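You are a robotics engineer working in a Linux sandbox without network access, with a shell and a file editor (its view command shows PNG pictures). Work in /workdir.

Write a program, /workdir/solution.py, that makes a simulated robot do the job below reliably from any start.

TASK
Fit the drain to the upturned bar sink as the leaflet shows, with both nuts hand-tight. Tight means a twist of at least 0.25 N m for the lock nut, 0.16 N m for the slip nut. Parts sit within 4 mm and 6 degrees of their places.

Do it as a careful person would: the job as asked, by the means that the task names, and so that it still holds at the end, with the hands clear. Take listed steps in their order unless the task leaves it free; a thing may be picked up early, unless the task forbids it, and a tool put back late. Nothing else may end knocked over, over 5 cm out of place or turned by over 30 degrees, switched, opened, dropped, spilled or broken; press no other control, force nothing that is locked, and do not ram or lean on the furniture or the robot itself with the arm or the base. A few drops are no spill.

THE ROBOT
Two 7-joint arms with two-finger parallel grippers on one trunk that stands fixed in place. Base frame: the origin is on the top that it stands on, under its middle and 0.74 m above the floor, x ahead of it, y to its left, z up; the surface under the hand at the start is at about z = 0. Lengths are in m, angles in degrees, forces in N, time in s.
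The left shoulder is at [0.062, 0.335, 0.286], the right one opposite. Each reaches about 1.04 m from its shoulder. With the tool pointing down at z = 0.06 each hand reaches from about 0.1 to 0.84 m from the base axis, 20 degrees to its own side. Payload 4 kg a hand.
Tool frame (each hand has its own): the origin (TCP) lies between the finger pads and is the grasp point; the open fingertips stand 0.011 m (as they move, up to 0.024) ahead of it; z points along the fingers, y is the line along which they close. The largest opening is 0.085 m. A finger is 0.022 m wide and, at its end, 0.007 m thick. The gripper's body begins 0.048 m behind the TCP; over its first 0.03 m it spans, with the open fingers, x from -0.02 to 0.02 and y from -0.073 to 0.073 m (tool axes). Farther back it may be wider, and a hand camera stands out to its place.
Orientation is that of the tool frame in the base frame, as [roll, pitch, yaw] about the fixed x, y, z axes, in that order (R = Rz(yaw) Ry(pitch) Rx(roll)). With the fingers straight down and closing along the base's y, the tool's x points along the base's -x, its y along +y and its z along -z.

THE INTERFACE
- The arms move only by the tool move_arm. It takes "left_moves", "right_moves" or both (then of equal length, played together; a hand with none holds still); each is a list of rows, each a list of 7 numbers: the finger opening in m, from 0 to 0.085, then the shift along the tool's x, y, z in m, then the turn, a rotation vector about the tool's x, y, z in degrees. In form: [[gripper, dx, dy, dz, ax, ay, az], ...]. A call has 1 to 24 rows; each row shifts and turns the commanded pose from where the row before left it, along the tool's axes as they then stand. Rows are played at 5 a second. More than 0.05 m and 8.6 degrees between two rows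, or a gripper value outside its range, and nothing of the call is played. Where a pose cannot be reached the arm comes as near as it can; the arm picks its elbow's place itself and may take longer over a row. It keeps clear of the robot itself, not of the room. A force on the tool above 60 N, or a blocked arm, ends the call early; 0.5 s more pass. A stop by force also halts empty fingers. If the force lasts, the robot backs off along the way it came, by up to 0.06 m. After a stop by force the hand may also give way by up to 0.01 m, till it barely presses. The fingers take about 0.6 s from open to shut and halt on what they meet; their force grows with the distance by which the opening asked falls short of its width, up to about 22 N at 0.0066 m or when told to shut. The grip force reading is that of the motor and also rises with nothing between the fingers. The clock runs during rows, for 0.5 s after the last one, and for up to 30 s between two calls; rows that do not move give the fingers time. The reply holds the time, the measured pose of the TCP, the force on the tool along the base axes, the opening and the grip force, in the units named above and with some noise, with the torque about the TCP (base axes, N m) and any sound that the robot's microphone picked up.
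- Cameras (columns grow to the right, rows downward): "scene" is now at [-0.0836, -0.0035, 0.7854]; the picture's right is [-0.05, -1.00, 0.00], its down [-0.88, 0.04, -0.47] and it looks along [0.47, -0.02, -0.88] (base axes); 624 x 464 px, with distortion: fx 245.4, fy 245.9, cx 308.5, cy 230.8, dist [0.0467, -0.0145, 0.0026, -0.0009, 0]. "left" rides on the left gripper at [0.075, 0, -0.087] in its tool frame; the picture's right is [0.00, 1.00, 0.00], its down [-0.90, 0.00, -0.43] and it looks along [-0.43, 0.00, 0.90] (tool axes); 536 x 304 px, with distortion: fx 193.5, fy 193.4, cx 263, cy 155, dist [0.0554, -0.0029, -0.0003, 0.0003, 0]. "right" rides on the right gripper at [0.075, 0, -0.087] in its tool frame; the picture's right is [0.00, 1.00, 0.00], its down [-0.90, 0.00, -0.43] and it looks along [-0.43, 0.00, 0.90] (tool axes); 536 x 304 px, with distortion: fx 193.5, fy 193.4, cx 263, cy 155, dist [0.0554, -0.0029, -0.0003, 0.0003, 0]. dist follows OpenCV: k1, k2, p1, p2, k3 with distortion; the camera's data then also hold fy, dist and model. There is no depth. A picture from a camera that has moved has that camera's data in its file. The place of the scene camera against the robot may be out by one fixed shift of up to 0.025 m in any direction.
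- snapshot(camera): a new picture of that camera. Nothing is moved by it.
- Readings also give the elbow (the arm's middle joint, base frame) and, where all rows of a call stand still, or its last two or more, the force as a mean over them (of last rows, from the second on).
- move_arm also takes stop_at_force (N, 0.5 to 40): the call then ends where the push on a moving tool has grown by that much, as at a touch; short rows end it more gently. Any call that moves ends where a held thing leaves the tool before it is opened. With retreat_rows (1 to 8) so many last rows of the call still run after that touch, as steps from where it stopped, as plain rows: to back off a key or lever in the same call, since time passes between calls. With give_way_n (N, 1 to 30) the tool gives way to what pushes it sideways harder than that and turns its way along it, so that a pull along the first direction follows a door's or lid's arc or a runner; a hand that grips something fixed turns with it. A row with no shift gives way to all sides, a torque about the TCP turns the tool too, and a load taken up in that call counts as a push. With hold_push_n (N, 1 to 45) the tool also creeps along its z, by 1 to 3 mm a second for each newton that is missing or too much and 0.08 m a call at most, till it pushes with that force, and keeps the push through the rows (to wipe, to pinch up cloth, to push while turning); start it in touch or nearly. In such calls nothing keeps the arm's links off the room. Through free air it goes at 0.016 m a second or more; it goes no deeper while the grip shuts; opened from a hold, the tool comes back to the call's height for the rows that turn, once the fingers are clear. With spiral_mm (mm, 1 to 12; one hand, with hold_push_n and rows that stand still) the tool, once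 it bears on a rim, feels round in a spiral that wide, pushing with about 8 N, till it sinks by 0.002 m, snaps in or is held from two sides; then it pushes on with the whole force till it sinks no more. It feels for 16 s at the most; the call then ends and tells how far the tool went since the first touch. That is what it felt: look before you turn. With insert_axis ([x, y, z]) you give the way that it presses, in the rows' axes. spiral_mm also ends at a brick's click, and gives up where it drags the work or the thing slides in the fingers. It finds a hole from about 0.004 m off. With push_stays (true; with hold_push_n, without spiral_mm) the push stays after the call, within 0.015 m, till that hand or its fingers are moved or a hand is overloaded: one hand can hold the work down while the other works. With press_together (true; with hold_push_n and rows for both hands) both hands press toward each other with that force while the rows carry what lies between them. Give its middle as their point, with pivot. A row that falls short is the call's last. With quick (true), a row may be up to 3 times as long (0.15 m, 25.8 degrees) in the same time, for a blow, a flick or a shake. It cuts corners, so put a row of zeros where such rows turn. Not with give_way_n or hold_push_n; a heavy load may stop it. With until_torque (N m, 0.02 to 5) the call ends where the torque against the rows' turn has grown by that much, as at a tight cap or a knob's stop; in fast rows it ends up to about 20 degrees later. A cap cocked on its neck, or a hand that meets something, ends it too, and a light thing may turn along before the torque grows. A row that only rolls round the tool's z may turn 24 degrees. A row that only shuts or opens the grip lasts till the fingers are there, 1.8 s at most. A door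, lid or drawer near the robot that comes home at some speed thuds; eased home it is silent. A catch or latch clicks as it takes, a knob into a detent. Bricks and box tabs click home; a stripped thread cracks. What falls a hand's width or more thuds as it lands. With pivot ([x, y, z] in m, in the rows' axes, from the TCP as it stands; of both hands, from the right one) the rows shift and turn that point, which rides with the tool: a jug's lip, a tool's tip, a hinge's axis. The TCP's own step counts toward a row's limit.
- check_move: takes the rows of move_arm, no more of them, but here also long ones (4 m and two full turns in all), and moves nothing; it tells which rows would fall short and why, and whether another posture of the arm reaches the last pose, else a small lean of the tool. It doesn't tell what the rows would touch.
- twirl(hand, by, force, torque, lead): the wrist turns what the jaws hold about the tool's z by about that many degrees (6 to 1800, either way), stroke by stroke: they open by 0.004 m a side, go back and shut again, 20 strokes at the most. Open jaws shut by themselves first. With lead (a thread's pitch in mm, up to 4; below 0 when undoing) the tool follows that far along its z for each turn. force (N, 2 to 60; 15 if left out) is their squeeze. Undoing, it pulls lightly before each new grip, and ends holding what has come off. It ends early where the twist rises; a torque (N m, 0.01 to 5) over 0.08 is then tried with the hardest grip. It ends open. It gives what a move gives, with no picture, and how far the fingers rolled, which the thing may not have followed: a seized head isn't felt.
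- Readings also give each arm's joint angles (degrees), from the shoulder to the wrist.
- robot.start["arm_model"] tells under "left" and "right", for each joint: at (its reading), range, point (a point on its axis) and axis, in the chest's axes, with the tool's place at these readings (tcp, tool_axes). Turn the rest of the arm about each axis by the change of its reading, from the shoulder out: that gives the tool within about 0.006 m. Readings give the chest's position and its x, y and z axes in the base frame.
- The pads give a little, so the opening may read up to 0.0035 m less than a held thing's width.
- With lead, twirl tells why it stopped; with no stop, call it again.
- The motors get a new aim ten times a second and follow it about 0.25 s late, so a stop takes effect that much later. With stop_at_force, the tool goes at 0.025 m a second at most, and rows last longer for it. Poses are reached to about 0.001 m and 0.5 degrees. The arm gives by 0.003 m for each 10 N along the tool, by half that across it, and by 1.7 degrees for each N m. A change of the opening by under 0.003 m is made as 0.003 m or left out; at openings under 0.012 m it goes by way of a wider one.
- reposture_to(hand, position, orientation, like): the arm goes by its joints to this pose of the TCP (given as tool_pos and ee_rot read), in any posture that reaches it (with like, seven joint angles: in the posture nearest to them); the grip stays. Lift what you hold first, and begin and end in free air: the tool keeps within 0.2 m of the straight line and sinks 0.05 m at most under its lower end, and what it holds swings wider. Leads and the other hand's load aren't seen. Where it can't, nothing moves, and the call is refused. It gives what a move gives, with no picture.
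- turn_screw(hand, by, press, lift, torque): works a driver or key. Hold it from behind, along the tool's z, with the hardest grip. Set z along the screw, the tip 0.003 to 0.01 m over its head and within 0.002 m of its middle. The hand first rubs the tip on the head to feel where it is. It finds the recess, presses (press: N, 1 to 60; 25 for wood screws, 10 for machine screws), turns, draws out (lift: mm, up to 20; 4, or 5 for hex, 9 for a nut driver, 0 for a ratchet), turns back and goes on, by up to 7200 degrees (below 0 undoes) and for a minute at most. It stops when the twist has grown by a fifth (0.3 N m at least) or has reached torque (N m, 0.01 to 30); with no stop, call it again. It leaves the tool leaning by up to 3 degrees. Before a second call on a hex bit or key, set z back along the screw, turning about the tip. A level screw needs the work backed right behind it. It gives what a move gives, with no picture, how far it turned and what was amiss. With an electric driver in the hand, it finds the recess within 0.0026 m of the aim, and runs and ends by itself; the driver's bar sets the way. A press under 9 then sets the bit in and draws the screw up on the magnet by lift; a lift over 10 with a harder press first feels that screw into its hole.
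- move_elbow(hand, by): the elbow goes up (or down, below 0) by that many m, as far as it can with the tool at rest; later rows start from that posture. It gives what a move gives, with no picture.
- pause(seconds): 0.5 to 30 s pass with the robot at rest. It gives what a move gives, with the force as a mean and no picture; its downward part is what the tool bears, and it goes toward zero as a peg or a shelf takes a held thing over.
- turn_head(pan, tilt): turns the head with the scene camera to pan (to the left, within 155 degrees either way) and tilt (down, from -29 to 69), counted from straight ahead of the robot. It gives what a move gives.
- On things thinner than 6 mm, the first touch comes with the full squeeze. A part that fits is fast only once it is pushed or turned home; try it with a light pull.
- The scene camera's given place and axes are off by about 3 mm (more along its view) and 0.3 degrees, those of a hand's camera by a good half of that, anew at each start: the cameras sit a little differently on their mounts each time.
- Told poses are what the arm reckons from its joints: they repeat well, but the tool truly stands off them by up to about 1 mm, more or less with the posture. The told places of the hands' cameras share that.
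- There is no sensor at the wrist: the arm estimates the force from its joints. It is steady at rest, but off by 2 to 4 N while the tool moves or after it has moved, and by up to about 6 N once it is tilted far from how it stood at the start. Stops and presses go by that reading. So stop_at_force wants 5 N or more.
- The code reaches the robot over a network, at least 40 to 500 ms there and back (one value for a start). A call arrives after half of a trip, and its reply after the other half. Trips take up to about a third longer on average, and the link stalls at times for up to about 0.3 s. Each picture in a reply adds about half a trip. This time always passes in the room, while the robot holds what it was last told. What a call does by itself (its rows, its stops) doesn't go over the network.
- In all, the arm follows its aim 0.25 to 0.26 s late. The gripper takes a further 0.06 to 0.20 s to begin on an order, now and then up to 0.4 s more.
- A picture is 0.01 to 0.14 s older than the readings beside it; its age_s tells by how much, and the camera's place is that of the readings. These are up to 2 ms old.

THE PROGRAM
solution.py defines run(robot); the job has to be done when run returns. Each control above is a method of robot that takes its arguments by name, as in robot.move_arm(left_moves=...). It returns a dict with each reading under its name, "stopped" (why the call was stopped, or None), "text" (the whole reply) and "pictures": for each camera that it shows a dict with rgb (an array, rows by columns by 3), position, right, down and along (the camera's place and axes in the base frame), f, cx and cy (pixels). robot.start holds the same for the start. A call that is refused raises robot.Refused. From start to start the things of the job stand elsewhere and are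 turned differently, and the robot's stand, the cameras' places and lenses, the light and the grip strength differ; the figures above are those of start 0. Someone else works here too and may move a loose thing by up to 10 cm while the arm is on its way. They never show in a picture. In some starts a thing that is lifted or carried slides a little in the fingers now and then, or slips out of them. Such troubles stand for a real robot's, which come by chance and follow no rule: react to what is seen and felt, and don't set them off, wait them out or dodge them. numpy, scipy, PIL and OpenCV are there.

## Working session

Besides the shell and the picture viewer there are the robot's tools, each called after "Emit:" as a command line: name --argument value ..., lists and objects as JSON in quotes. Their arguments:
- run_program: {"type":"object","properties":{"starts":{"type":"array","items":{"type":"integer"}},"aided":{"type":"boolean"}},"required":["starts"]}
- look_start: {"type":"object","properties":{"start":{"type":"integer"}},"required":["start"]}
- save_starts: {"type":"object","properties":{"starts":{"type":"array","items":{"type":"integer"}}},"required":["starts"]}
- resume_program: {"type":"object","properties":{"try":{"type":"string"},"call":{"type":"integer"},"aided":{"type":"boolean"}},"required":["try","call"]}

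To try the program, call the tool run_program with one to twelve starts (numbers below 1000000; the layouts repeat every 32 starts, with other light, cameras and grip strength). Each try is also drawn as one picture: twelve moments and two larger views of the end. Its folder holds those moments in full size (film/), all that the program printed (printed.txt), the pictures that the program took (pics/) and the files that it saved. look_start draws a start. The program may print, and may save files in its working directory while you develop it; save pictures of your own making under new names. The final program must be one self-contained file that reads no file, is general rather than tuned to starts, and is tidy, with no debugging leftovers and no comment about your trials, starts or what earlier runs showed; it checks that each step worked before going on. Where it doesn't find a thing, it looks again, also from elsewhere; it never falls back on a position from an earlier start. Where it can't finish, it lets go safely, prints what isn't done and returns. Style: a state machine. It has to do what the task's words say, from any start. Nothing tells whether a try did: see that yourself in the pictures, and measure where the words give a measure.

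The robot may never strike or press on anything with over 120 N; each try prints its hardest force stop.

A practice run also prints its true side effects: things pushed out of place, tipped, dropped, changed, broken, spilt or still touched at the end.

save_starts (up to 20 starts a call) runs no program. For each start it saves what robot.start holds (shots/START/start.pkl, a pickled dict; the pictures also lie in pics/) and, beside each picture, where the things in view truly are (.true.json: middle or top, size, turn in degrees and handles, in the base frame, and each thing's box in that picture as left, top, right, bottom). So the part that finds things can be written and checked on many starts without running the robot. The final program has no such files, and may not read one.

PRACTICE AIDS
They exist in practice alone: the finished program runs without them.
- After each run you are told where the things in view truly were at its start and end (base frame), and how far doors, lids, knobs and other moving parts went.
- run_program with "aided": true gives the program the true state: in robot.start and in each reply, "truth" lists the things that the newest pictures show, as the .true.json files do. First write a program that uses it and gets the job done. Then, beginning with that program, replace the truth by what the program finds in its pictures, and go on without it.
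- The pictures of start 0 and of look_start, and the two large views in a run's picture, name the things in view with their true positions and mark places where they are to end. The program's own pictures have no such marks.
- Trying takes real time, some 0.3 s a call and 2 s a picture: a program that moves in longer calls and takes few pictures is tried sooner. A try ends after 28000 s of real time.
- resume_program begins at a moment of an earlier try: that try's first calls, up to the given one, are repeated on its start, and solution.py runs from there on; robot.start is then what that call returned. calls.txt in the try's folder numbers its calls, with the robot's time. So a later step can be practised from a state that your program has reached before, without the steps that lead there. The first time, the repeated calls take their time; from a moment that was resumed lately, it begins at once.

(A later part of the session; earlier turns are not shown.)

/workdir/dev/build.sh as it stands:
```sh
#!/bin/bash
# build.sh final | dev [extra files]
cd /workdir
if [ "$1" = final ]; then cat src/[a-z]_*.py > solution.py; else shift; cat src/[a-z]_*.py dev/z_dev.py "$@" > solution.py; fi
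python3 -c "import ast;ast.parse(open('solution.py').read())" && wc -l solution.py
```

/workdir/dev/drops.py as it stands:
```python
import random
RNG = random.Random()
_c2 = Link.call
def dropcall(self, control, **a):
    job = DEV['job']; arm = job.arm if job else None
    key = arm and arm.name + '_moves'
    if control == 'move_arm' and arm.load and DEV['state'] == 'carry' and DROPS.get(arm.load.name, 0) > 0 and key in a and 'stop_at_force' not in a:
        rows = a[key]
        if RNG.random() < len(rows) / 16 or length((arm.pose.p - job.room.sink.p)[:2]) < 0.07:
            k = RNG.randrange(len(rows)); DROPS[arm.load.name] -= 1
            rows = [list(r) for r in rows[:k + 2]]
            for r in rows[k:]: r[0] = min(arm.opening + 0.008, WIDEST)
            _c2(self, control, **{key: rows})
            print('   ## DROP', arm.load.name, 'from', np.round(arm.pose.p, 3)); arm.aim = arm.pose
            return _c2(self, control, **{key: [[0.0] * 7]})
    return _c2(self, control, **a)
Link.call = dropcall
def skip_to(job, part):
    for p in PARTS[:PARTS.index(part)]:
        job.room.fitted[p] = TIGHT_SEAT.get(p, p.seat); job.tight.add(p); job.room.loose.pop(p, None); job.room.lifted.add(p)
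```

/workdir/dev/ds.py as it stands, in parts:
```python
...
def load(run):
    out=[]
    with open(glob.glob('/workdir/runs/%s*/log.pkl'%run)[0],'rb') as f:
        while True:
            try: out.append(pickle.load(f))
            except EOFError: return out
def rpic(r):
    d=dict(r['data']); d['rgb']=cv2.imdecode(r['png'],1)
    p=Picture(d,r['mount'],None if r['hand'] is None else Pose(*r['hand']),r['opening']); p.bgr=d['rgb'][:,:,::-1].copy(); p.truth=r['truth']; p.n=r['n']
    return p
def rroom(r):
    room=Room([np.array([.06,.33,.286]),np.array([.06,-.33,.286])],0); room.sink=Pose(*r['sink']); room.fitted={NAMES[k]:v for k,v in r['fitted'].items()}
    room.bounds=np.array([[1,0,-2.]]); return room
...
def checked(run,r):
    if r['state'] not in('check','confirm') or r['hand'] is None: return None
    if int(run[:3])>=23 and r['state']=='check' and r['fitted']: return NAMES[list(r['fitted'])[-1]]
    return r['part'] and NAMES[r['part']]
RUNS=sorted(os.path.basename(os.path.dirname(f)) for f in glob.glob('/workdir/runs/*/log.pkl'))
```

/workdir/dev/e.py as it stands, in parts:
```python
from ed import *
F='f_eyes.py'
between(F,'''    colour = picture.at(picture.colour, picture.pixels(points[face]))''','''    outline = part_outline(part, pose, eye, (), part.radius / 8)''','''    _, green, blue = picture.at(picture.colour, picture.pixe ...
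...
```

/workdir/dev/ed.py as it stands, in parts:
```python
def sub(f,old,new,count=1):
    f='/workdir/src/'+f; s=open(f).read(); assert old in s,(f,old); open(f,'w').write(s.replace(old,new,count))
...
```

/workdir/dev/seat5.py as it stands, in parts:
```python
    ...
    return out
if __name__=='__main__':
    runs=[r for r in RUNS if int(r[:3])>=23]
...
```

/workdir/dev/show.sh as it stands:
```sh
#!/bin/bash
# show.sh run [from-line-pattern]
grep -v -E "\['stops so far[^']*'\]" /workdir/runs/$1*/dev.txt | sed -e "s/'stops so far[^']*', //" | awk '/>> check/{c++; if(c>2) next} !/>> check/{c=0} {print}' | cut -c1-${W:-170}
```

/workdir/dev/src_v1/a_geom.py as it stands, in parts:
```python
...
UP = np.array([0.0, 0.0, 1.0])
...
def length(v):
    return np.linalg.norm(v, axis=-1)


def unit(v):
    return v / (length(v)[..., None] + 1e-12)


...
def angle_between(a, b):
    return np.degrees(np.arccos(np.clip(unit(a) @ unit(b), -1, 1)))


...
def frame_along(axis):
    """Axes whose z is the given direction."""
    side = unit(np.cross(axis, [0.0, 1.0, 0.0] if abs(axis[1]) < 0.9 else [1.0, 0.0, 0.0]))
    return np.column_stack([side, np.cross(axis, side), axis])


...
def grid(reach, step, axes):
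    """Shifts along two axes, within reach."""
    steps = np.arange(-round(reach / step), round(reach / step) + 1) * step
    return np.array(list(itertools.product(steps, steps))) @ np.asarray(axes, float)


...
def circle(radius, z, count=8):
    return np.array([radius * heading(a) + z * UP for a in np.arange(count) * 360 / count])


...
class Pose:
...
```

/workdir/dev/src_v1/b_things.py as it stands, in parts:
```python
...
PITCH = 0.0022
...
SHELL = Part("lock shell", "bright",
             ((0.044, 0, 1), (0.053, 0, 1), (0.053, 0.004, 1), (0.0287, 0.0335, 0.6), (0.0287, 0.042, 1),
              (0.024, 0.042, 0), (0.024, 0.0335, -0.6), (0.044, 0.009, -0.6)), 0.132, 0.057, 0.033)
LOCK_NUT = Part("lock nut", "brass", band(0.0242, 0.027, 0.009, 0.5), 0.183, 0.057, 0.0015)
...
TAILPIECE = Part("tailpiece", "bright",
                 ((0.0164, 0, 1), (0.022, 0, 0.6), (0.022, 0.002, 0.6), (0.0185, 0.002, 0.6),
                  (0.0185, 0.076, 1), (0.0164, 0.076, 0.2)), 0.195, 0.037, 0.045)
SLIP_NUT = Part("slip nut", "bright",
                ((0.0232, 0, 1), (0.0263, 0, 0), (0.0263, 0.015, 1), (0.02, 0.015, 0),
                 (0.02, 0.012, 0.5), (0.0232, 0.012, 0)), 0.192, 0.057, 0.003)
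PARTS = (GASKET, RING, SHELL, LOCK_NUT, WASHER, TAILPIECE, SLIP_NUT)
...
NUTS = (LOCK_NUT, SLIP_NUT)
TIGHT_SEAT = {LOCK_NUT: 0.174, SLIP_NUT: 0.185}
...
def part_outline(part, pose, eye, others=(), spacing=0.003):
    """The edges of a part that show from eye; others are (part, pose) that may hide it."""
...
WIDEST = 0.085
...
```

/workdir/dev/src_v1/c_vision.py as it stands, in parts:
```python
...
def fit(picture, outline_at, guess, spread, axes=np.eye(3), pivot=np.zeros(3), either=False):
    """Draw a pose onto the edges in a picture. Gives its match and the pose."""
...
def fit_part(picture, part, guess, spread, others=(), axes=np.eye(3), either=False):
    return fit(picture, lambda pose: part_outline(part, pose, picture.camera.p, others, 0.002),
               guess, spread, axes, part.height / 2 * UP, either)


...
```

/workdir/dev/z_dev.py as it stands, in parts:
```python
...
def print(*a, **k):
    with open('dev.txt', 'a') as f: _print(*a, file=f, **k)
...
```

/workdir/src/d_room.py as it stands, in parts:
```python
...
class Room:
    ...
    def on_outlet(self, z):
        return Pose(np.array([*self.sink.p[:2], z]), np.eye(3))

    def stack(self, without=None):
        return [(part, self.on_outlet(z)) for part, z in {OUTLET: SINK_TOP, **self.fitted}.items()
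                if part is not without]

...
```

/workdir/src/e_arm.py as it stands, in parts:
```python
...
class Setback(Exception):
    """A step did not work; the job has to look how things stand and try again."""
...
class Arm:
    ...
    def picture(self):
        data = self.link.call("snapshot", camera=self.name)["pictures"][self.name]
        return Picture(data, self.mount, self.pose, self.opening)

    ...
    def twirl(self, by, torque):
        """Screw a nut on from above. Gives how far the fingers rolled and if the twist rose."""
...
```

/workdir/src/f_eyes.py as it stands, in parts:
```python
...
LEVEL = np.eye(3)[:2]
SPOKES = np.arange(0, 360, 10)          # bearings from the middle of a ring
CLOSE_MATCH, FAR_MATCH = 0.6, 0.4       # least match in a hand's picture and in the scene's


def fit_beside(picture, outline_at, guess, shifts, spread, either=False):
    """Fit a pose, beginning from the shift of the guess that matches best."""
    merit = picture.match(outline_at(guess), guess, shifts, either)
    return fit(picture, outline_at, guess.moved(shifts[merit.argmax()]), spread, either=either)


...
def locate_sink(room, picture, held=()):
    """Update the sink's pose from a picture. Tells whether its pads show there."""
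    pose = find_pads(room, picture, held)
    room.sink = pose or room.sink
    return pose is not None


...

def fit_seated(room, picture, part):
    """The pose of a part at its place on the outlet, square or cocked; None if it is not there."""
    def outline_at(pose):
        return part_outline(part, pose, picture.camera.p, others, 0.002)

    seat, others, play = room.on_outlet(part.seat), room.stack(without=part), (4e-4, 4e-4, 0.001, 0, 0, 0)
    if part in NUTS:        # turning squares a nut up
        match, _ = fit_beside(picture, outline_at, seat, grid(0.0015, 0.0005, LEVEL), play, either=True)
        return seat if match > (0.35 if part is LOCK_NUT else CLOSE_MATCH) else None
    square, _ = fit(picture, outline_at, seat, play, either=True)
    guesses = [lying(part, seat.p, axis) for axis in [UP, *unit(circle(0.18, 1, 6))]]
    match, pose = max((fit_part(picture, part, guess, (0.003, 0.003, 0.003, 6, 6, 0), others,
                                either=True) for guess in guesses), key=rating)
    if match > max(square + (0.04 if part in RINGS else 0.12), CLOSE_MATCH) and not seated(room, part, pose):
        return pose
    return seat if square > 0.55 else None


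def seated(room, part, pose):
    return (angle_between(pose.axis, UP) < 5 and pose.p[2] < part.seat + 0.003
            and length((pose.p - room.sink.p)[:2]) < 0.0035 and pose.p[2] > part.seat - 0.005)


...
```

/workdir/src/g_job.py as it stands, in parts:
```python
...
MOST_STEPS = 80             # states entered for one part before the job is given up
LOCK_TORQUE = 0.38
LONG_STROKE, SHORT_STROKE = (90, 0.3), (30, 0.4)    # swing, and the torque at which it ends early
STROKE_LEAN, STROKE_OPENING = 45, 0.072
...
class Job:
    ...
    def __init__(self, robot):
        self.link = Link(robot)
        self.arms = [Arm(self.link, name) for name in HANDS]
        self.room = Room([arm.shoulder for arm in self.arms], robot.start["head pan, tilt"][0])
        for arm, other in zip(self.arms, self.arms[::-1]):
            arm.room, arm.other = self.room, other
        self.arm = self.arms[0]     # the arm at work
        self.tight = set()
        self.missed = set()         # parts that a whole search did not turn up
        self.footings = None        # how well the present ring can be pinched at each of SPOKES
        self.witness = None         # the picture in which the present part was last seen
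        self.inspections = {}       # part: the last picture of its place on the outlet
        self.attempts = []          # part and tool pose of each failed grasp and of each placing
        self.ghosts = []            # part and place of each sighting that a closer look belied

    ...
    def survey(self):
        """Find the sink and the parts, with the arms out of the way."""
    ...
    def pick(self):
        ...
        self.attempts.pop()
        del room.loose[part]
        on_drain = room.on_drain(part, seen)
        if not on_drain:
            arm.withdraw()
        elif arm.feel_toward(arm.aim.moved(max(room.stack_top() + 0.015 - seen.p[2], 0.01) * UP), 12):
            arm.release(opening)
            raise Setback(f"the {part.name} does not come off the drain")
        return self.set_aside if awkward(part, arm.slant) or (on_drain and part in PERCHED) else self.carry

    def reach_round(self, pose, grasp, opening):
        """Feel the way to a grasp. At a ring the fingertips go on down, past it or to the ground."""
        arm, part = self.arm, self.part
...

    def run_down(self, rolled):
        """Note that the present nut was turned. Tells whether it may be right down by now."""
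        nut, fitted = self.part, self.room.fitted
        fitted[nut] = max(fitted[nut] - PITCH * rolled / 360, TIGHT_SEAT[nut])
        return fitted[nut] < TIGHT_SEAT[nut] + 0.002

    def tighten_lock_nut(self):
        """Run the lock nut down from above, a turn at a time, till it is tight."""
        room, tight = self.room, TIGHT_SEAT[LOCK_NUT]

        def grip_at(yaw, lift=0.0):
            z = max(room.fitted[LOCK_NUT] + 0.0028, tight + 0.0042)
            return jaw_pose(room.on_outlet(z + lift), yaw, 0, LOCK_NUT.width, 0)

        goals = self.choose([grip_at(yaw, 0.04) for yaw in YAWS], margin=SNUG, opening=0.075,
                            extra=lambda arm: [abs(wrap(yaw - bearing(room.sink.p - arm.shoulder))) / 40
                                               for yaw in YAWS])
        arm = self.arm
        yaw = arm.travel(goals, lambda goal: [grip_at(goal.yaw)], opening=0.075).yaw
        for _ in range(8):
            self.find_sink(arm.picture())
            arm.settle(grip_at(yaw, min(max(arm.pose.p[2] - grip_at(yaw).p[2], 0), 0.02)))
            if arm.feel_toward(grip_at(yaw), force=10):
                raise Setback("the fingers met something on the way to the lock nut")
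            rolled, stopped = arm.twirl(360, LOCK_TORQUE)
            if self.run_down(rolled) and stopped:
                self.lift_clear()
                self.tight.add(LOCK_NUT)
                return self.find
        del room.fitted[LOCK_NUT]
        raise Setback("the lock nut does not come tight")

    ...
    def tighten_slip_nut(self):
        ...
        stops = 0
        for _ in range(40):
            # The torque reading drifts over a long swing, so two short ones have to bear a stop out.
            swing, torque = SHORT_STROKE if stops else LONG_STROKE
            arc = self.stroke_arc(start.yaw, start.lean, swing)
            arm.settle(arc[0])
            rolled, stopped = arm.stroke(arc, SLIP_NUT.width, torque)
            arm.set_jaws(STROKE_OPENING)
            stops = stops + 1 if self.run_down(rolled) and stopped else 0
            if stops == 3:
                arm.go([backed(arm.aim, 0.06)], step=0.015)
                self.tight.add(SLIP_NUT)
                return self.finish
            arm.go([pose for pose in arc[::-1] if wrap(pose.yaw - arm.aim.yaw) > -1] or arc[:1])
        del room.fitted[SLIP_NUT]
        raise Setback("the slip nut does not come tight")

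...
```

```bash
cd /workdir/dev && python3 - <<'E'
from ed import *
sub('f_eyes.py','''def fit_seated(room, picture, part):
    """The pose of a part at its place on the outlet, square or cocked; None if it is not there."""
    def outline_at(pose):
        return part_outline(part, pose, picture.camera.p, others, 0.002)

    seat, others, play = room.on_outlet(part.seat), room.stack(without=part), (4e-4, 4e-4, 0.001, 0, 0, 0)
    if part in NUTS:        # turning squares a nut up
        match, _ = fit_beside(picture, outline_at, seat, grid(0.0015, 0.0005, LEVEL), play, either=True)
        return seat if match > (0.35 if part is LOCK_NUT else CLOSE_MATCH) else None
    square, _ = fit(picture, outline_at, seat, play, either=True)
''','''def fit_nut(room, picture, nut):
    """The seat of a nut that is square on its thread; else its pose if it hangs on the rim, or None."""
    def fit_from(guess, shifts, spread):
        return fit_beside(picture, lambda pose: part_outline(nut, pose, picture.camera.p, others, 0.002),
                          guess, shifts, spread, either=True)

    others, across = room.stack(without=nut), grid(0.0015, 0.0005, [picture.camera.R[:, 0], UP])
    square = max(fit_from(room.on_outlet(z), across, SEAT_PLAY)[0]
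                 for z in np.linspace(nut.seat, TIGHT_SEAT[nut], 4))
    if nut is LOCK_NUT:
        guesses = [Pose(room.on_outlet(nut.seat + 0.002).p + 0.005 * axis * [1, 1, 0], frame_along(axis))
                   for axis in unit(circle(0.45, 1, 8))]
        match, pose = max((fit_from(guess, grid(0.003, 0.001, LEVEL), (0.002, 0.002, 0.002, 6, 6, 0))
                           for guess in guesses), key=rating)
        if match > max(square + 0.13, CLOSE_MATCH) and angle_between(pose.axis, UP) > 14:
            return pose
    return room.on_outlet(nut.seat) if square > (0.45 if nut is LOCK_NUT else CLOSE_MATCH) else None


def fit_seated(room, picture, part):
    """The pose of a part at its place on the outlet, square or cocked; None if it is not there."""
    if part in NUTS:
        return fit_nut(room, picture, part)
    seat, others = room.on_outlet(part.seat), room.stack(without=part)
    square, _ = fit_part(picture, part, seat, SEAT_PLAY, others, either=True)
''')
sub('f_eyes.py','''CLOSE_MATCH, FAR_MATCH = 0.6, 0.4       # least match in a hand's picture and in the scene's
''','''CLOSE_MATCH, FAR_MATCH = 0.6, 0.4       # least match in a hand's picture and in the scene's
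SEAT_PLAY = (4e-4, 4e-4, 0.001, 0, 0, 0)
''')
sub('g_job.py','''    def run_down(self, rolled):
        """Note that the present nut was turned. Tells whether it may be right down by now."""
        nut, fitted = self.part, self.room.fitted
        fitted[nut] = max(fitted[nut] - PITCH * rolled / 360, TIGHT_SEAT[nut])
        return fitted[nut] < TIGHT_SEAT[nut] + 0.002
''','''    def run_down(self, rolled, stopped):
        """Note that the present nut was turned. Tells whether it stopped at the end of its thread."""
        nut, fitted = self.part, self.room.fitted
        fitted[nut] = max(fitted[nut] - PITCH * rolled / 360, TIGHT_SEAT[nut])
        down = fitted[nut] < TIGHT_SEAT[nut] + 0.002
        if stopped and rolled < 15 and not down:
            self.jams[nut] += 1
            raise Setback(f"the {nut.name} jams before it is down")
        return stopped and down
''')
sub('g_job.py','''            rolled, stopped = arm.twirl(360, LOCK_TORQUE)
            if self.run_down(rolled) and stopped:
''','''            if self.run_down(*arm.twirl(360, LOCK_TORQUE)):
''')
sub('g_job.py','''stops = stops + 1 if self.run_down(rolled) and stopped else 0''','''stops = stops + 1 if self.run_down(rolled, stopped) else 0''')
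sub('g_job.py','''        self.tight = set()
''','''        self.tight = set()
        self.jams = Counter()
''')
sub('g_job.py','''LOCK_TORQUE = 0.38
''','''MOST_JAMS = 8               # of one nut; forcing it further would turn the sink
LOCK_TORQUE = 0.38
''')
sub('g_job.py','''            return self.set_aside
        if part in room.fitted and''','''            return self.set_aside
        if self.jams[part] >= MOST_JAMS:
            return self.finish
        if part in room.fitted and''')
E
cat > seat6.py <<'E'
from seat5 import *
def one(run):
    out=[]
    try: L=load(run+'/..'[:0]) if False else load(run)
    except Exception: return out
    for r in L:
        if r['state']!='check' or r['hand'] is None or not r['truth'] or r['sink'] is None: continue
        part=checked(run,r)
        nut={SHELL:LOCK_NUT,LOCK_NUT:LOCK_NUT,TAILPIECE:SLIP_NUT,SLIP_NUT:SLIP_NUT}.get(part)
        if nut is None: continue
        below=PARTS[PARTS.index(nut)-1]; tb=r['truth'].get(below.name)
        if not tb or abs(tb['centre'][2]-below.seat-below.height/2)>0.003 or tb['tilt']>5: continue
        t=r['truth'].get(nut.name)
        room=rroom(r); room.fitted.pop(nut,None); room.fitted[below]=below.seat; p=rpic(r)
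        if angle_between(p.camera.R[:,2],-UP)<30 or not locate_sink(room,p): continue
        near=bool(t) and length(np.array(t['centre'])[:2]-room.sink.p[:2])<0.03 and 0.22>t['centre'][2]>0.15
        tilt=near and min(t['tilt'],180-t['tilt'])
        t0=time.time(); pose=fit_seated(room,p,nut)
        out.append((nut.name,'absent' if not near else 'square' if tilt<5 else 'cocked','absent' if pose is None else 'square' if seated(room,nut,pose) else 'cocked'))
    return out
if __name__=='__main__':
    with Pool(os.cpu_count()) as P: R=sum(P.map(one,[r for r in RUNS if int(r[:3])>=23],1),[])
    for k,v in sorted(Counter(R).items()): print(k,v)
E
sed -i "s#glob.glob('/workdir/runs/%s\*/log.pkl'%run)\[0\]#(glob.glob('/workdir/runs/%s/log.pkl'%run) or glob.glob('/workdir/runs/%s*/log.pkl'%run))[0]#" ds.py; time python3 seat6.py
cat > x28.py <<'E'
DROPS = {}
def dev_main(job):
    job.survey(); skip_to(job, LOCK_NUT)
    for a in job.arms: a.jaws = WIDEST
    state = job.check
    for k in range(14):
        if job.part is not LOCK_NUT: break
        try: state = state()
        except Setback as e: print(f"Setback: {e}."); state = job.recover
E
cd ..; dev/build.sh dev dev/drops.py dev/x28.py; awk 'length>110' src/*.py
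```

```text
('lock nut', 'absent', 'absent') 110
('lock nut', 'cocked', 'cocked') 5
('lock nut', 'square', 'square') 120
('slip nut', 'absent', 'absent') 125
('slip nut', 'square', 'square') 106
2342 solution.py
real	0m54.075s
user	1m41.704s
sys	0m4.057s
```

Emit:
resume_program --try "102_start12" --call 208 --aided true

```text
start 12: the program ran to its end; ended at 545 s after 80 calls; force stops 0; side effects: none; picture: runs/103_start12/film.png
truly, at the start (base frame, m): rubber gasket middle [0.197, 0.367, 0.02], turned -71.0 degrees; friction ring middle [0.242, 0.239, 0.019], turned -71.0 degrees; lock shell middle [0.321, -0.311, 0.021], turned 180.0 degrees; tailpiece washer middle [0.277, -0.428, 0.006], turned -65.0 degrees; flanged tailpiece middle [0.409, -0.435, 0.038], turned -175.0 degrees; lock nut middle [0.195, -0.313, 0.005], turned -111.0 degrees; slip nut middle [0.267, -0.544, 0.008], turned 149.0 degrees; bar sink middle [0.36, -0.03, 0.097], turned -90.0 degrees; sink clip carton middle [0.68, -0.51, 0.04], turned -97.0 degrees
truly, at the end (base frame, m): rubber gasket middle [0.36, -0.03, 0.129], turned -80.0 degrees; friction ring middle [0.359, -0.029, 0.131], turned -79.0 degrees; lock shell middle [0.36, -0.03, 0.153], turned 175.0 degrees; tailpiece washer middle [0.277, -0.428, 0.006], turned -65.0 degrees; flanged tailpiece middle [0.409, -0.435, 0.038], turned -175.0 degrees; lock nut middle [0.36, -0.03, 0.178], turned -159.0 degrees; slip nut middle [0.267, -0.544, 0.008], turned 149.0 degrees; bar sink middle [0.36, -0.03, 0.097], turned -90.0 degrees; seal rest middle [0.22, 0.303, 0.009], turned -71.0 degrees
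The lock nut is not in its place.
Setback: the lock nut slipped out of the jaws.
```

Emit:
resume_program --try "102_start25" --call 186 --aided true

```text
start 25: the program ran to its end; ended at 546 s after 80 calls; force stops 0; side effects: none; picture: runs/104_start25/film.png
truly, at the start (base frame, m): rubber gasket middle [0.229, 0.337, 0.02], turned -83.0 degrees; friction ring middle [0.245, 0.202, 0.019], turned -83.0 degrees; lock shell middle [0.209, -0.298, 0.021], turned -13.0 degrees; tailpiece washer middle [0.268, -0.428, 0.006], turned 67.0 degrees; flanged tailpiece middle [0.486, -0.306, 0.038], turned -5.0 degrees; lock nut middle [0.396, -0.281, 0.005], turned -117.0 degrees; slip nut middle [0.361, -0.413, 0.008], turned 152.0 degrees; bar sink middle [0.36, -0.03, 0.097], turned -90.0 degrees; sink clip carton middle [0.68, -0.51, 0.04], turned -97.0 degrees
truly, at the end (base frame, m): rubber gasket middle [0.361, -0.03, 0.129], turned -89.0 degrees; friction ring middle [0.361, -0.03, 0.131], turned -77.0 degrees; lock shell middle [0.36, -0.03, 0.153], turned -15.0 degrees; tailpiece washer middle [0.268, -0.428, 0.006], turned 67.0 degrees; flanged tailpiece middle [0.486, -0.306, 0.038], turned -5.0 degrees; lock nut middle [0.36, -0.03, 0.178], turned -144.0 degrees; slip nut middle [0.361, -0.413, 0.008], turned 152.0 degrees; bar sink middle [0.36, -0.03, 0.097], turned -90.0 degrees; seal rest middle [0.237, 0.27, 0.009], turned -83.0 degrees
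The lock nut is not in its place.
```

```bash
cd /workdir && dev/build.sh final && cp solution.py dev/final_v2.py && for r in 103_start12 104_start25; do echo "-- $r"; W=150 dev/show.sh $r | grep -v -E "travel|locate_sink|mount_error" | head -42; done
```

```text
2187 solution.py
-- 103_start12
== survey [rubber gasket] call 0 t=326
    7 best_match rubber gasket e1 0.41 at [654.4, -92.5, -0.0] tilt 0
    7 best_match rubber gasket e1 0.27 at [632.2, -583.5, 18.0] tilt 0
== check [lock nut] call 7 t=335
    26 fit_seated lock nut [1.3, 3.0, 3.6] tilt 27 true [0.364, -0.025, 0.191] [0.169, 0.212] tilt 28 yaw -103.0
The lock nut is not in its place.
== fetch [lock nut] call 26 t=365
== pick [lock nut] call 26 t=365
    30 again 0.84 at [364.6, -26.3, 189.4] tilt 29 err [2.0, 0.4, 2.3] (true tilt 28)
    32 left feel_toward False left [0.1, -0.3, 0.7] F [1.1, -0.8, 2.1]
    34 again 0.83 at [363.4, -27.0, 187.5] tilt 27 err [0.7, -0.5, 0.4] (true tilt 28)
    35 left grasp opening 0.0573 force 38.6 held [-0.5, 0.0, 20.8] slant 3
    36 left feel_toward False left [-1.0, 0.4, 0.1] F [0.2, 0.3, 0.8] foot 0.2084
== carry [lock nut] call 36 t=380
== lower [lock nut] call 39 t=384
    40 fit_held kept at [360.3, -30.2, 218.3] tilt 0 err [2.4, 0.8, 3.8] (true tilt 3)
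     >> 42 move_arm ['stopped in row 7 (left hand): the force on the tool changed by as much as was asked; the commanded pose now li']
    42 left feel_toward True left [-1.2, 1.3, -17.2] F [-2.3, -0.1, 15.8] foot 0.1962
Setback: the lock nut slipped out of the jaws.
== recover [lock nut] call 43 t=389
== check [lock nut] call 45 t=391
    49 fit_seated lock nut [0.0, 0.0, 0.0] tilt 0 true [0.359, -0.03, 0.187] [0.183, 0.192] tilt 0 yaw -139.0
== tighten_lock_nut [lock nut] call 49 t=396
    56 left feel_toward False left [-0.8, -0.1, 0.2] F [-0.1, 0.1, 1.6]
     >> 57 twirl ['fingers rolled: 360.0', 'strokes: 3']
    61 left feel_toward False left [0.1, -0.0, 0.2] F [0.9, -0.2, 0.7]
     >> 62 twirl ['fingers rolled: 360.0', 'strokes: 3']
    66 left feel_toward False left [-0.1, -0.7, 0.5] F [-1.6, -0.1, 1.5]
     >> 67 twirl ['fingers rolled: 360.0', 'strokes: 3']
    71 left feel_toward False left [0.0, -0.2, 0.2] F [0.1, -1.5, 2.2]
     >> 72 twirl ['fingers rolled: 360.0', 'strokes: 3']
    77 left feel_toward False left [0.2, 0.9, 0.7] F [-1.2, 0.1, 0.5]
     >> 78 twirl ['fingers rolled: 1.0', 'strokes: 2', 'stopped: the twist at the wrist rose to the torque asked for']
-- 104_start25
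== survey [rubber gasket] call 0 t=316
    6 best_match rubber gasket e1 0.33 at [763.0, -597.1, -0.0] tilt 0 err [402.0, -567.1, -126.5] (true tilt 0)
    6 best_match rubber gasket e1 0.32 at [763.1, -597.1, -0.0] tilt 0 err [402.1, -567.1, -126.5] (true tilt 0)
== check [lock nut] call 6 t=324
    24 fit_seated lock nut [0.0, -0.8, 2.5] tilt 22 true [0.36, -0.032, 0.189] [0.169, 0.209] tilt 23 yaw -121.0
The lock nut is not in its place.
== fetch [lock nut] call 24 t=356
== pick [lock nut] call 24 t=356
    28 again 0.93 at [359.5, -30.1, 186.0] tilt 28 err [-0.1, -0.2, 1.0] (true tilt 23)
    30 left feel_toward False left [-1.1, -0.0, -0.4] F [0.0, -1.4, 1.4]
    32 again 0.73 at [359.4, -31.0, 186.0] tilt 28 err [0.2, -0.9, 1.0] (true tilt 23)
    33 left grasp opening 0.0572 force 22.6 held [-0.5, 0.0, 23.0] slant 15
    34 left feel_toward False left [-0.3, -0.2, -0.8] F [-0.3, -2.6, -0.5] foot 0.2085
== carry [lock nut] call 34 t=374
== lower [lock nut] call 37 t=378
    38 fit_held kept at [360.3, -29.3, 218.8] tilt 0 err [0.3, 0.6, 1.3] (true tilt 6)
     >> 41 move_arm ['stopped in row 8 (left hand): the force on the tool changed by as much as was asked; the commanded pose now li']
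    41 left feel_toward True left [-0.3, -0.1, -5.0] F [1.2, -0.9, 2.0] foot 0.1840
== check [lock nut] call 43 t=386
    47 fit_seated lock nut [0.0, 0.0, 0.0] tilt 0 true [0.36, -0.03, 0.187] [0.183, 0.192] tilt 0 yaw -118.0
== tighten_lock_nut [lock nut] call 47 t=390
    54 left feel_toward False left [-0.2, -0.0, 0.7] F [0.9, -0.8, 1.6]
     >> 55 twirl ['fingers rolled: 360.0', 'strokes: 3']
    60 left feel_toward False left [-0.3, -0.4, -0.2] F [1.3, -3.8, 0.1]
     >> 61 twirl ['fingers rolled: 360.0', 'strokes: 3']
    66 left feel_toward False left [0.2, 0.4, -0.9] F [0.9, -1.6, 0.6]
     >> 67 twirl ['fingers rolled: 360.0', 'strokes: 3']
    72 left feel_toward False left [-0.6, 0.3, 0.8] F [0.0, -1.8, 2.1]
     >> 73 twirl ['fingers rolled: 360.0', 'strokes: 3']
    77 left feel_toward False left [0.3, -0.6, 0.1] F [0.8, -3.3, 0.5]
     >> 78 twirl ['fingers rolled: 11.0', 'strokes: 2', 'stopped: the twist at the wrist rose to the torque asked for']
```

```bash
cd /workdir && W=160 dev/show.sh 102_start14 | grep -v -E "travel|locate_sink" | awk '/DROP friction/{f=1} f' | head -70 | cut -c1-150; echo; W=160 dev/show.sh 102_start2 2>/dev/null | head -0; grep -n -B3 -A3 "did not close" runs/102_start2/dev.txt | grep -E "again|did not|feel" | cut -c1-140 | head -24
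```

```text
   ## DROP friction ring from [ 0.314 -0.044  0.314]
Setback: the friction ring slipped out of the jaws.
== recover [friction ring] call 107 t=190
== check [friction ring] call 109 t=192
    113 fit_seated friction ring None true [0.353, -0.011, 0.166] [0.122, 0.21] tilt 46 yaw -76.0
    117 fit_seated friction ring None true [0.353, -0.011, 0.166] [0.122, 0.21] tilt 46 yaw -76.0
    117 best_match friction ring e3 0.94 at [354.5, -11.8, 165.2] tilt 46 err [1.2, -0.2, -0.1] (true tilt 46)
    121 best_match friction ring W e3 0.96 at [353.1, -13.6, 161.2] tilt 44 err [-0.2, -2.0, -4.1] (true tilt 46)
The friction ring is not in its place.
== fetch [friction ring] call 121 t=212
== press_ring [friction ring] call 121 t=212
    125 right feel_toward False left [-0.1, -0.6, -0.6] F [1.1, -0.9, -0.6]
     >> 126 move_arm ['stopped in row 7 (right hand): the force on the tool changed by as much as was asked; the commanded pose now l']
    126 right feel_toward True left [9.5, -24.1, -66.8] F [1.6, -0.5, 1.6]
== check [friction ring] call 127 t=228
    131 fit_seated friction ring None true [0.351, -0.011, 0.166] [0.12, 0.212] tilt 46 yaw -78.0
    135 fit_seated friction ring None true [0.351, -0.011, 0.166] [0.12, 0.212] tilt 46 yaw -78.0
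    135 best_match friction ring e3 0.95 at [352.7, -12.3, 164.8] tilt 46 err [1.4, -0.6, -0.5] (true tilt 46)
    139 best_match friction ring W e3 0.96 at [351.7, -13.8, 161.2] tilt 44 err [0.4, -2.2, -4.1] (true tilt 46)
The friction ring is not in its place.
== fetch [friction ring] call 139 t=248
== press_ring [friction ring] call 139 t=248
    143 right feel_toward False left [0.9, -0.2, 0.6] F [0.5, 0.2, 0.2]
     >> 144 move_arm ['stopped in row 7 (right hand): the force on the tool changed by as much as was asked; the commanded pose now l']
    144 right feel_toward True left [12.9, -24.1, -67.0] F [1.2, -0.3, 4.0]
== check [friction ring] call 145 t=264
    149 fit_seated friction ring [0.0, 0.0, 0.0] tilt 0 true [0.351, -0.013, 0.167] [0.121, 0.213] tilt 45 yaw -80.0
== find [lock shell] call 149 t=268
    154 best_match lock shell e3 0.93 at [213.8, -270.7, 0.0] tilt 0 err [0.8, 1.3, 0.0] (true tilt 0)
== fetch [lock shell] call 154 t=275
== pick [lock shell] call 154 t=275
    170 again 0.94 at [213.5, -271.6, 0.0] tilt 0 err [0.5, 0.4, 0.0] (true tilt 0)
    172 left feel_toward False left [-0.2, 0.3, -0.0] F [-1.1, 0.2, 2.7]
    174 again 0.93 at [213.5, -271.7, -0.0] tilt 0 err [0.5, 0.3, -0.0] (true tilt 0)
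    175 left grasp opening 0.0580 force 34.7 held [-0.3, 0.0, 52.8] slant -0
== carry [lock shell] call 177 t=325
== lower [lock shell] call 181 t=332
    182 fit_held kept at [360.7, -29.5, 217.7] tilt 0 err [0.7, 0.4, -0.3] (true tilt 0)
     >> 184 move_arm ['stopped in row 8 (left hand): the force on the tool changed by as much as was asked; the commanded pose now li']
    184 left feel_toward True left [-0.4, 0.7, -59.7] F [0.4, -1.0, 3.7] foot 0.1877
    186 fit_held kept at [360.9, -29.4, 208.0] tilt 0 err [0.9, -0.3, -0.0] (true tilt 1)
     >> 189 move_arm ['stopped in row 8 (left hand): the force on the tool changed by as much as was asked; the commanded pose now li']
    189 left feel_toward True left [-0.6, 1.3, -59.2] F [0.3, -0.8, 2.5] foot 0.1872
    191 fit_held kept at [360.4, -28.6, 208.1] tilt 0 err [0.3, 0.2, 0.1] (true tilt 1)
     >> 194 move_arm ['stopped in row 7 (left hand): the force on the tool changed by as much as was asked; the commanded pose now li']
    194 left feel_toward True left [-0.3, 0.3, -59.4] F [0.5, 0.8, 3.1] foot 0.1874
    196 fit_held kept at [360.8, -29.3, 208.0] tilt 0 err [1.8, 0.7, -1.0] (true tilt 1)
     >> 199 move_arm ['stopped in row 8 (left hand): the force on the tool changed by as much as was asked; the commanded pose now li']
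    199 left feel_toward True left [-0.5, -0.0, -59.7] F [0.9, -1.2, 3.1] foot 0.1877
    201 fit_held kept at [360.2, -29.6, 207.6] tilt 1 err [0.5, 0.2, 0.6] (true tilt 1)
     >> 204 move_arm ['stopped in row 8 (left hand): the force on the tool changed by as much as was asked; the commanded pose now li']
    204 left feel_toward True left [-0.7, -0.3, -59.2] F [-0.1, -0.8, 3.1] foot 0.1872
    206 fit_held kept at [360.3, -29.6, 207.7] tilt 0 err [0.2, 0.4, -0.3] (true tilt 0)
     >> 208 move_arm ['stopped in row 8 (left hand): the force on the tool changed by as much as was asked; the commanded pose now li']
    208 left feel_toward True left [-0.5, 0.7, -59.0] F [0.6, -0.6, 2.1] foot 0.1870
    210 fit_held kept at [360.1, -29.4, 207.6] tilt 0 err [1.0, 0.5, 0.6] (true tilt 2)
     >> 212 move_arm ['stopped in row 8 (left hand): the force on the tool changed by as much as was asked; the commanded pose now li']
    212 left feel_toward True left [0.7, -0.2, -58.8] F [0.4, -1.5, 1.9] foot 0.1868
    214 fit_held kept at [361.3, -29.4, 207.8] tilt 0 err [1.2, -0.4, -0.2] (true tilt 2)
     >> 216 move_arm ['stopped in row 8 (left hand): the force on the tool changed by as much as was asked; the commanded pose now li']
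    216 left feel_toward True left [-0.8, 0.2, -58.4] F [-0.4, 1.5, 1.0] foot 0.1864
    218 fit_held kept at [360.1, -29.0, 208.1] tilt 0 err [1.0, -0.0, 0.1] (true tilt 1)
     >> 221 move_arm ['stopped in row 7 (left hand): the force on the tool changed by as much as was asked; the commanded pose now li']
    221 left feel_toward True left [-0.8, 0.1, -59.2] F [-0.1, -0.3, 2.1] foot 0.1872
    223 fit_held kept at [359.4, -29.8, 207.7] tilt 0 err [1.6, 0.2, -0.3] (true tilt 2)
     >> 226 move_arm ['stopped in row 8 (left hand): the force on the tool changed by as much as was asked; the commanded pose now li']
    226 left feel_toward True left [-1.0, 0.5, -58.0] F [0.9, -1.2, 0.0] foot 0.1860
    228 fit_held kept at [359.9, -29.2, 208.2] tilt 0 err [0.9, -0.2, 0.2] (true tilt 1)
     >> 231 move_arm ['stopped in row 9 (left hand): the force on the tool changed by as much as was asked; the commanded pose now li']
    231 left feel_toward True left [-0.1, 0.6, -56.8] F [1.0, -0.7, 0.9] foot 0.1848

45-    88 right feel_toward True left [-0.6, 0.3, -6.3] F [-0.3, -0.8, 1.0]
46-    90 again 0.86 at [302.1, 181.5, 12.9] tilt 14 err [0.4, 1.4, -0.7] (true tilt 14)
47:Setback: the jaws did not close on the rubber gasket.
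60-    109 right feel_toward True left [-1.4, 1.7, -9.1] F [1.0, -0.4, 1.2]
61-    111 again 0.95 at [298.5, 179.4, 12.4] tilt 14 err [-0.2, 1.1, -0.1] (true tilt 14)
62:Setback: the jaws did not close on the rubber gasket.
95-    157 right feel_toward True left [0.1, -1.1, -6.4] F [1.7, -0.6, 2.4]
96-    159 again 0.95 at [226.6, 198.9, 9.3] tilt 10 err [0.4, 0.8, -0.7] (true tilt 11)
97:Setback: the jaws did not close on the friction ring.
111-    183 right feel_toward True left [1.3, 0.6, -9.2] F [2.5, 0.4, 1.6]
112-    185 again 0.97 at [227.2, 193.3, 9.7] tilt 11 err [-0.0, 1.3, -0.3] (true tilt 11)
113:Setback: the jaws did not close on the friction ring.
125-    207 right feel_toward True left [0.5, -0.1, -7.7] F [1.0, 0.9, 2.1]
126-    209 again 0.97 at [233.2, 199.8, 9.1] tilt 11 err [0.0, 1.7, -0.9] (true tilt 11)
127:Setback: the jaws did not close on the friction ring.
```

```bash
cd /workdir; ls; wc -l solution.py dev/final_v2.py src/*.py dev/src/*.py 2>/dev/null; cmp solution.py dev/final_v2.py && echo same; cat dev/build.sh
```

```text
dev
pics
runs
shots
solution.py
src
start0
  2187 solution.py
  2187 dev/final_v2.py
   129 src/a_geom.py
   216 src/b_things.py
   243 src/c_vision.py
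   158 src/d_room.py
   391 src/e_arm.py
   311 src/f_eyes.py
   739 src/g_job.py
  6561 total
same
#!/bin/bash
# build.sh final | dev [extra files]
cd /workdir
if [ "$1" = final ]; then cat src/[a-z]_*.py > solution.py; else shift; cat src/[a-z]_*.py dev/z_dev.py "$@" > solution.py; fi
python3 -c "import ast;ast.parse(open('solution.py').read())" && wc -l solution.py
```

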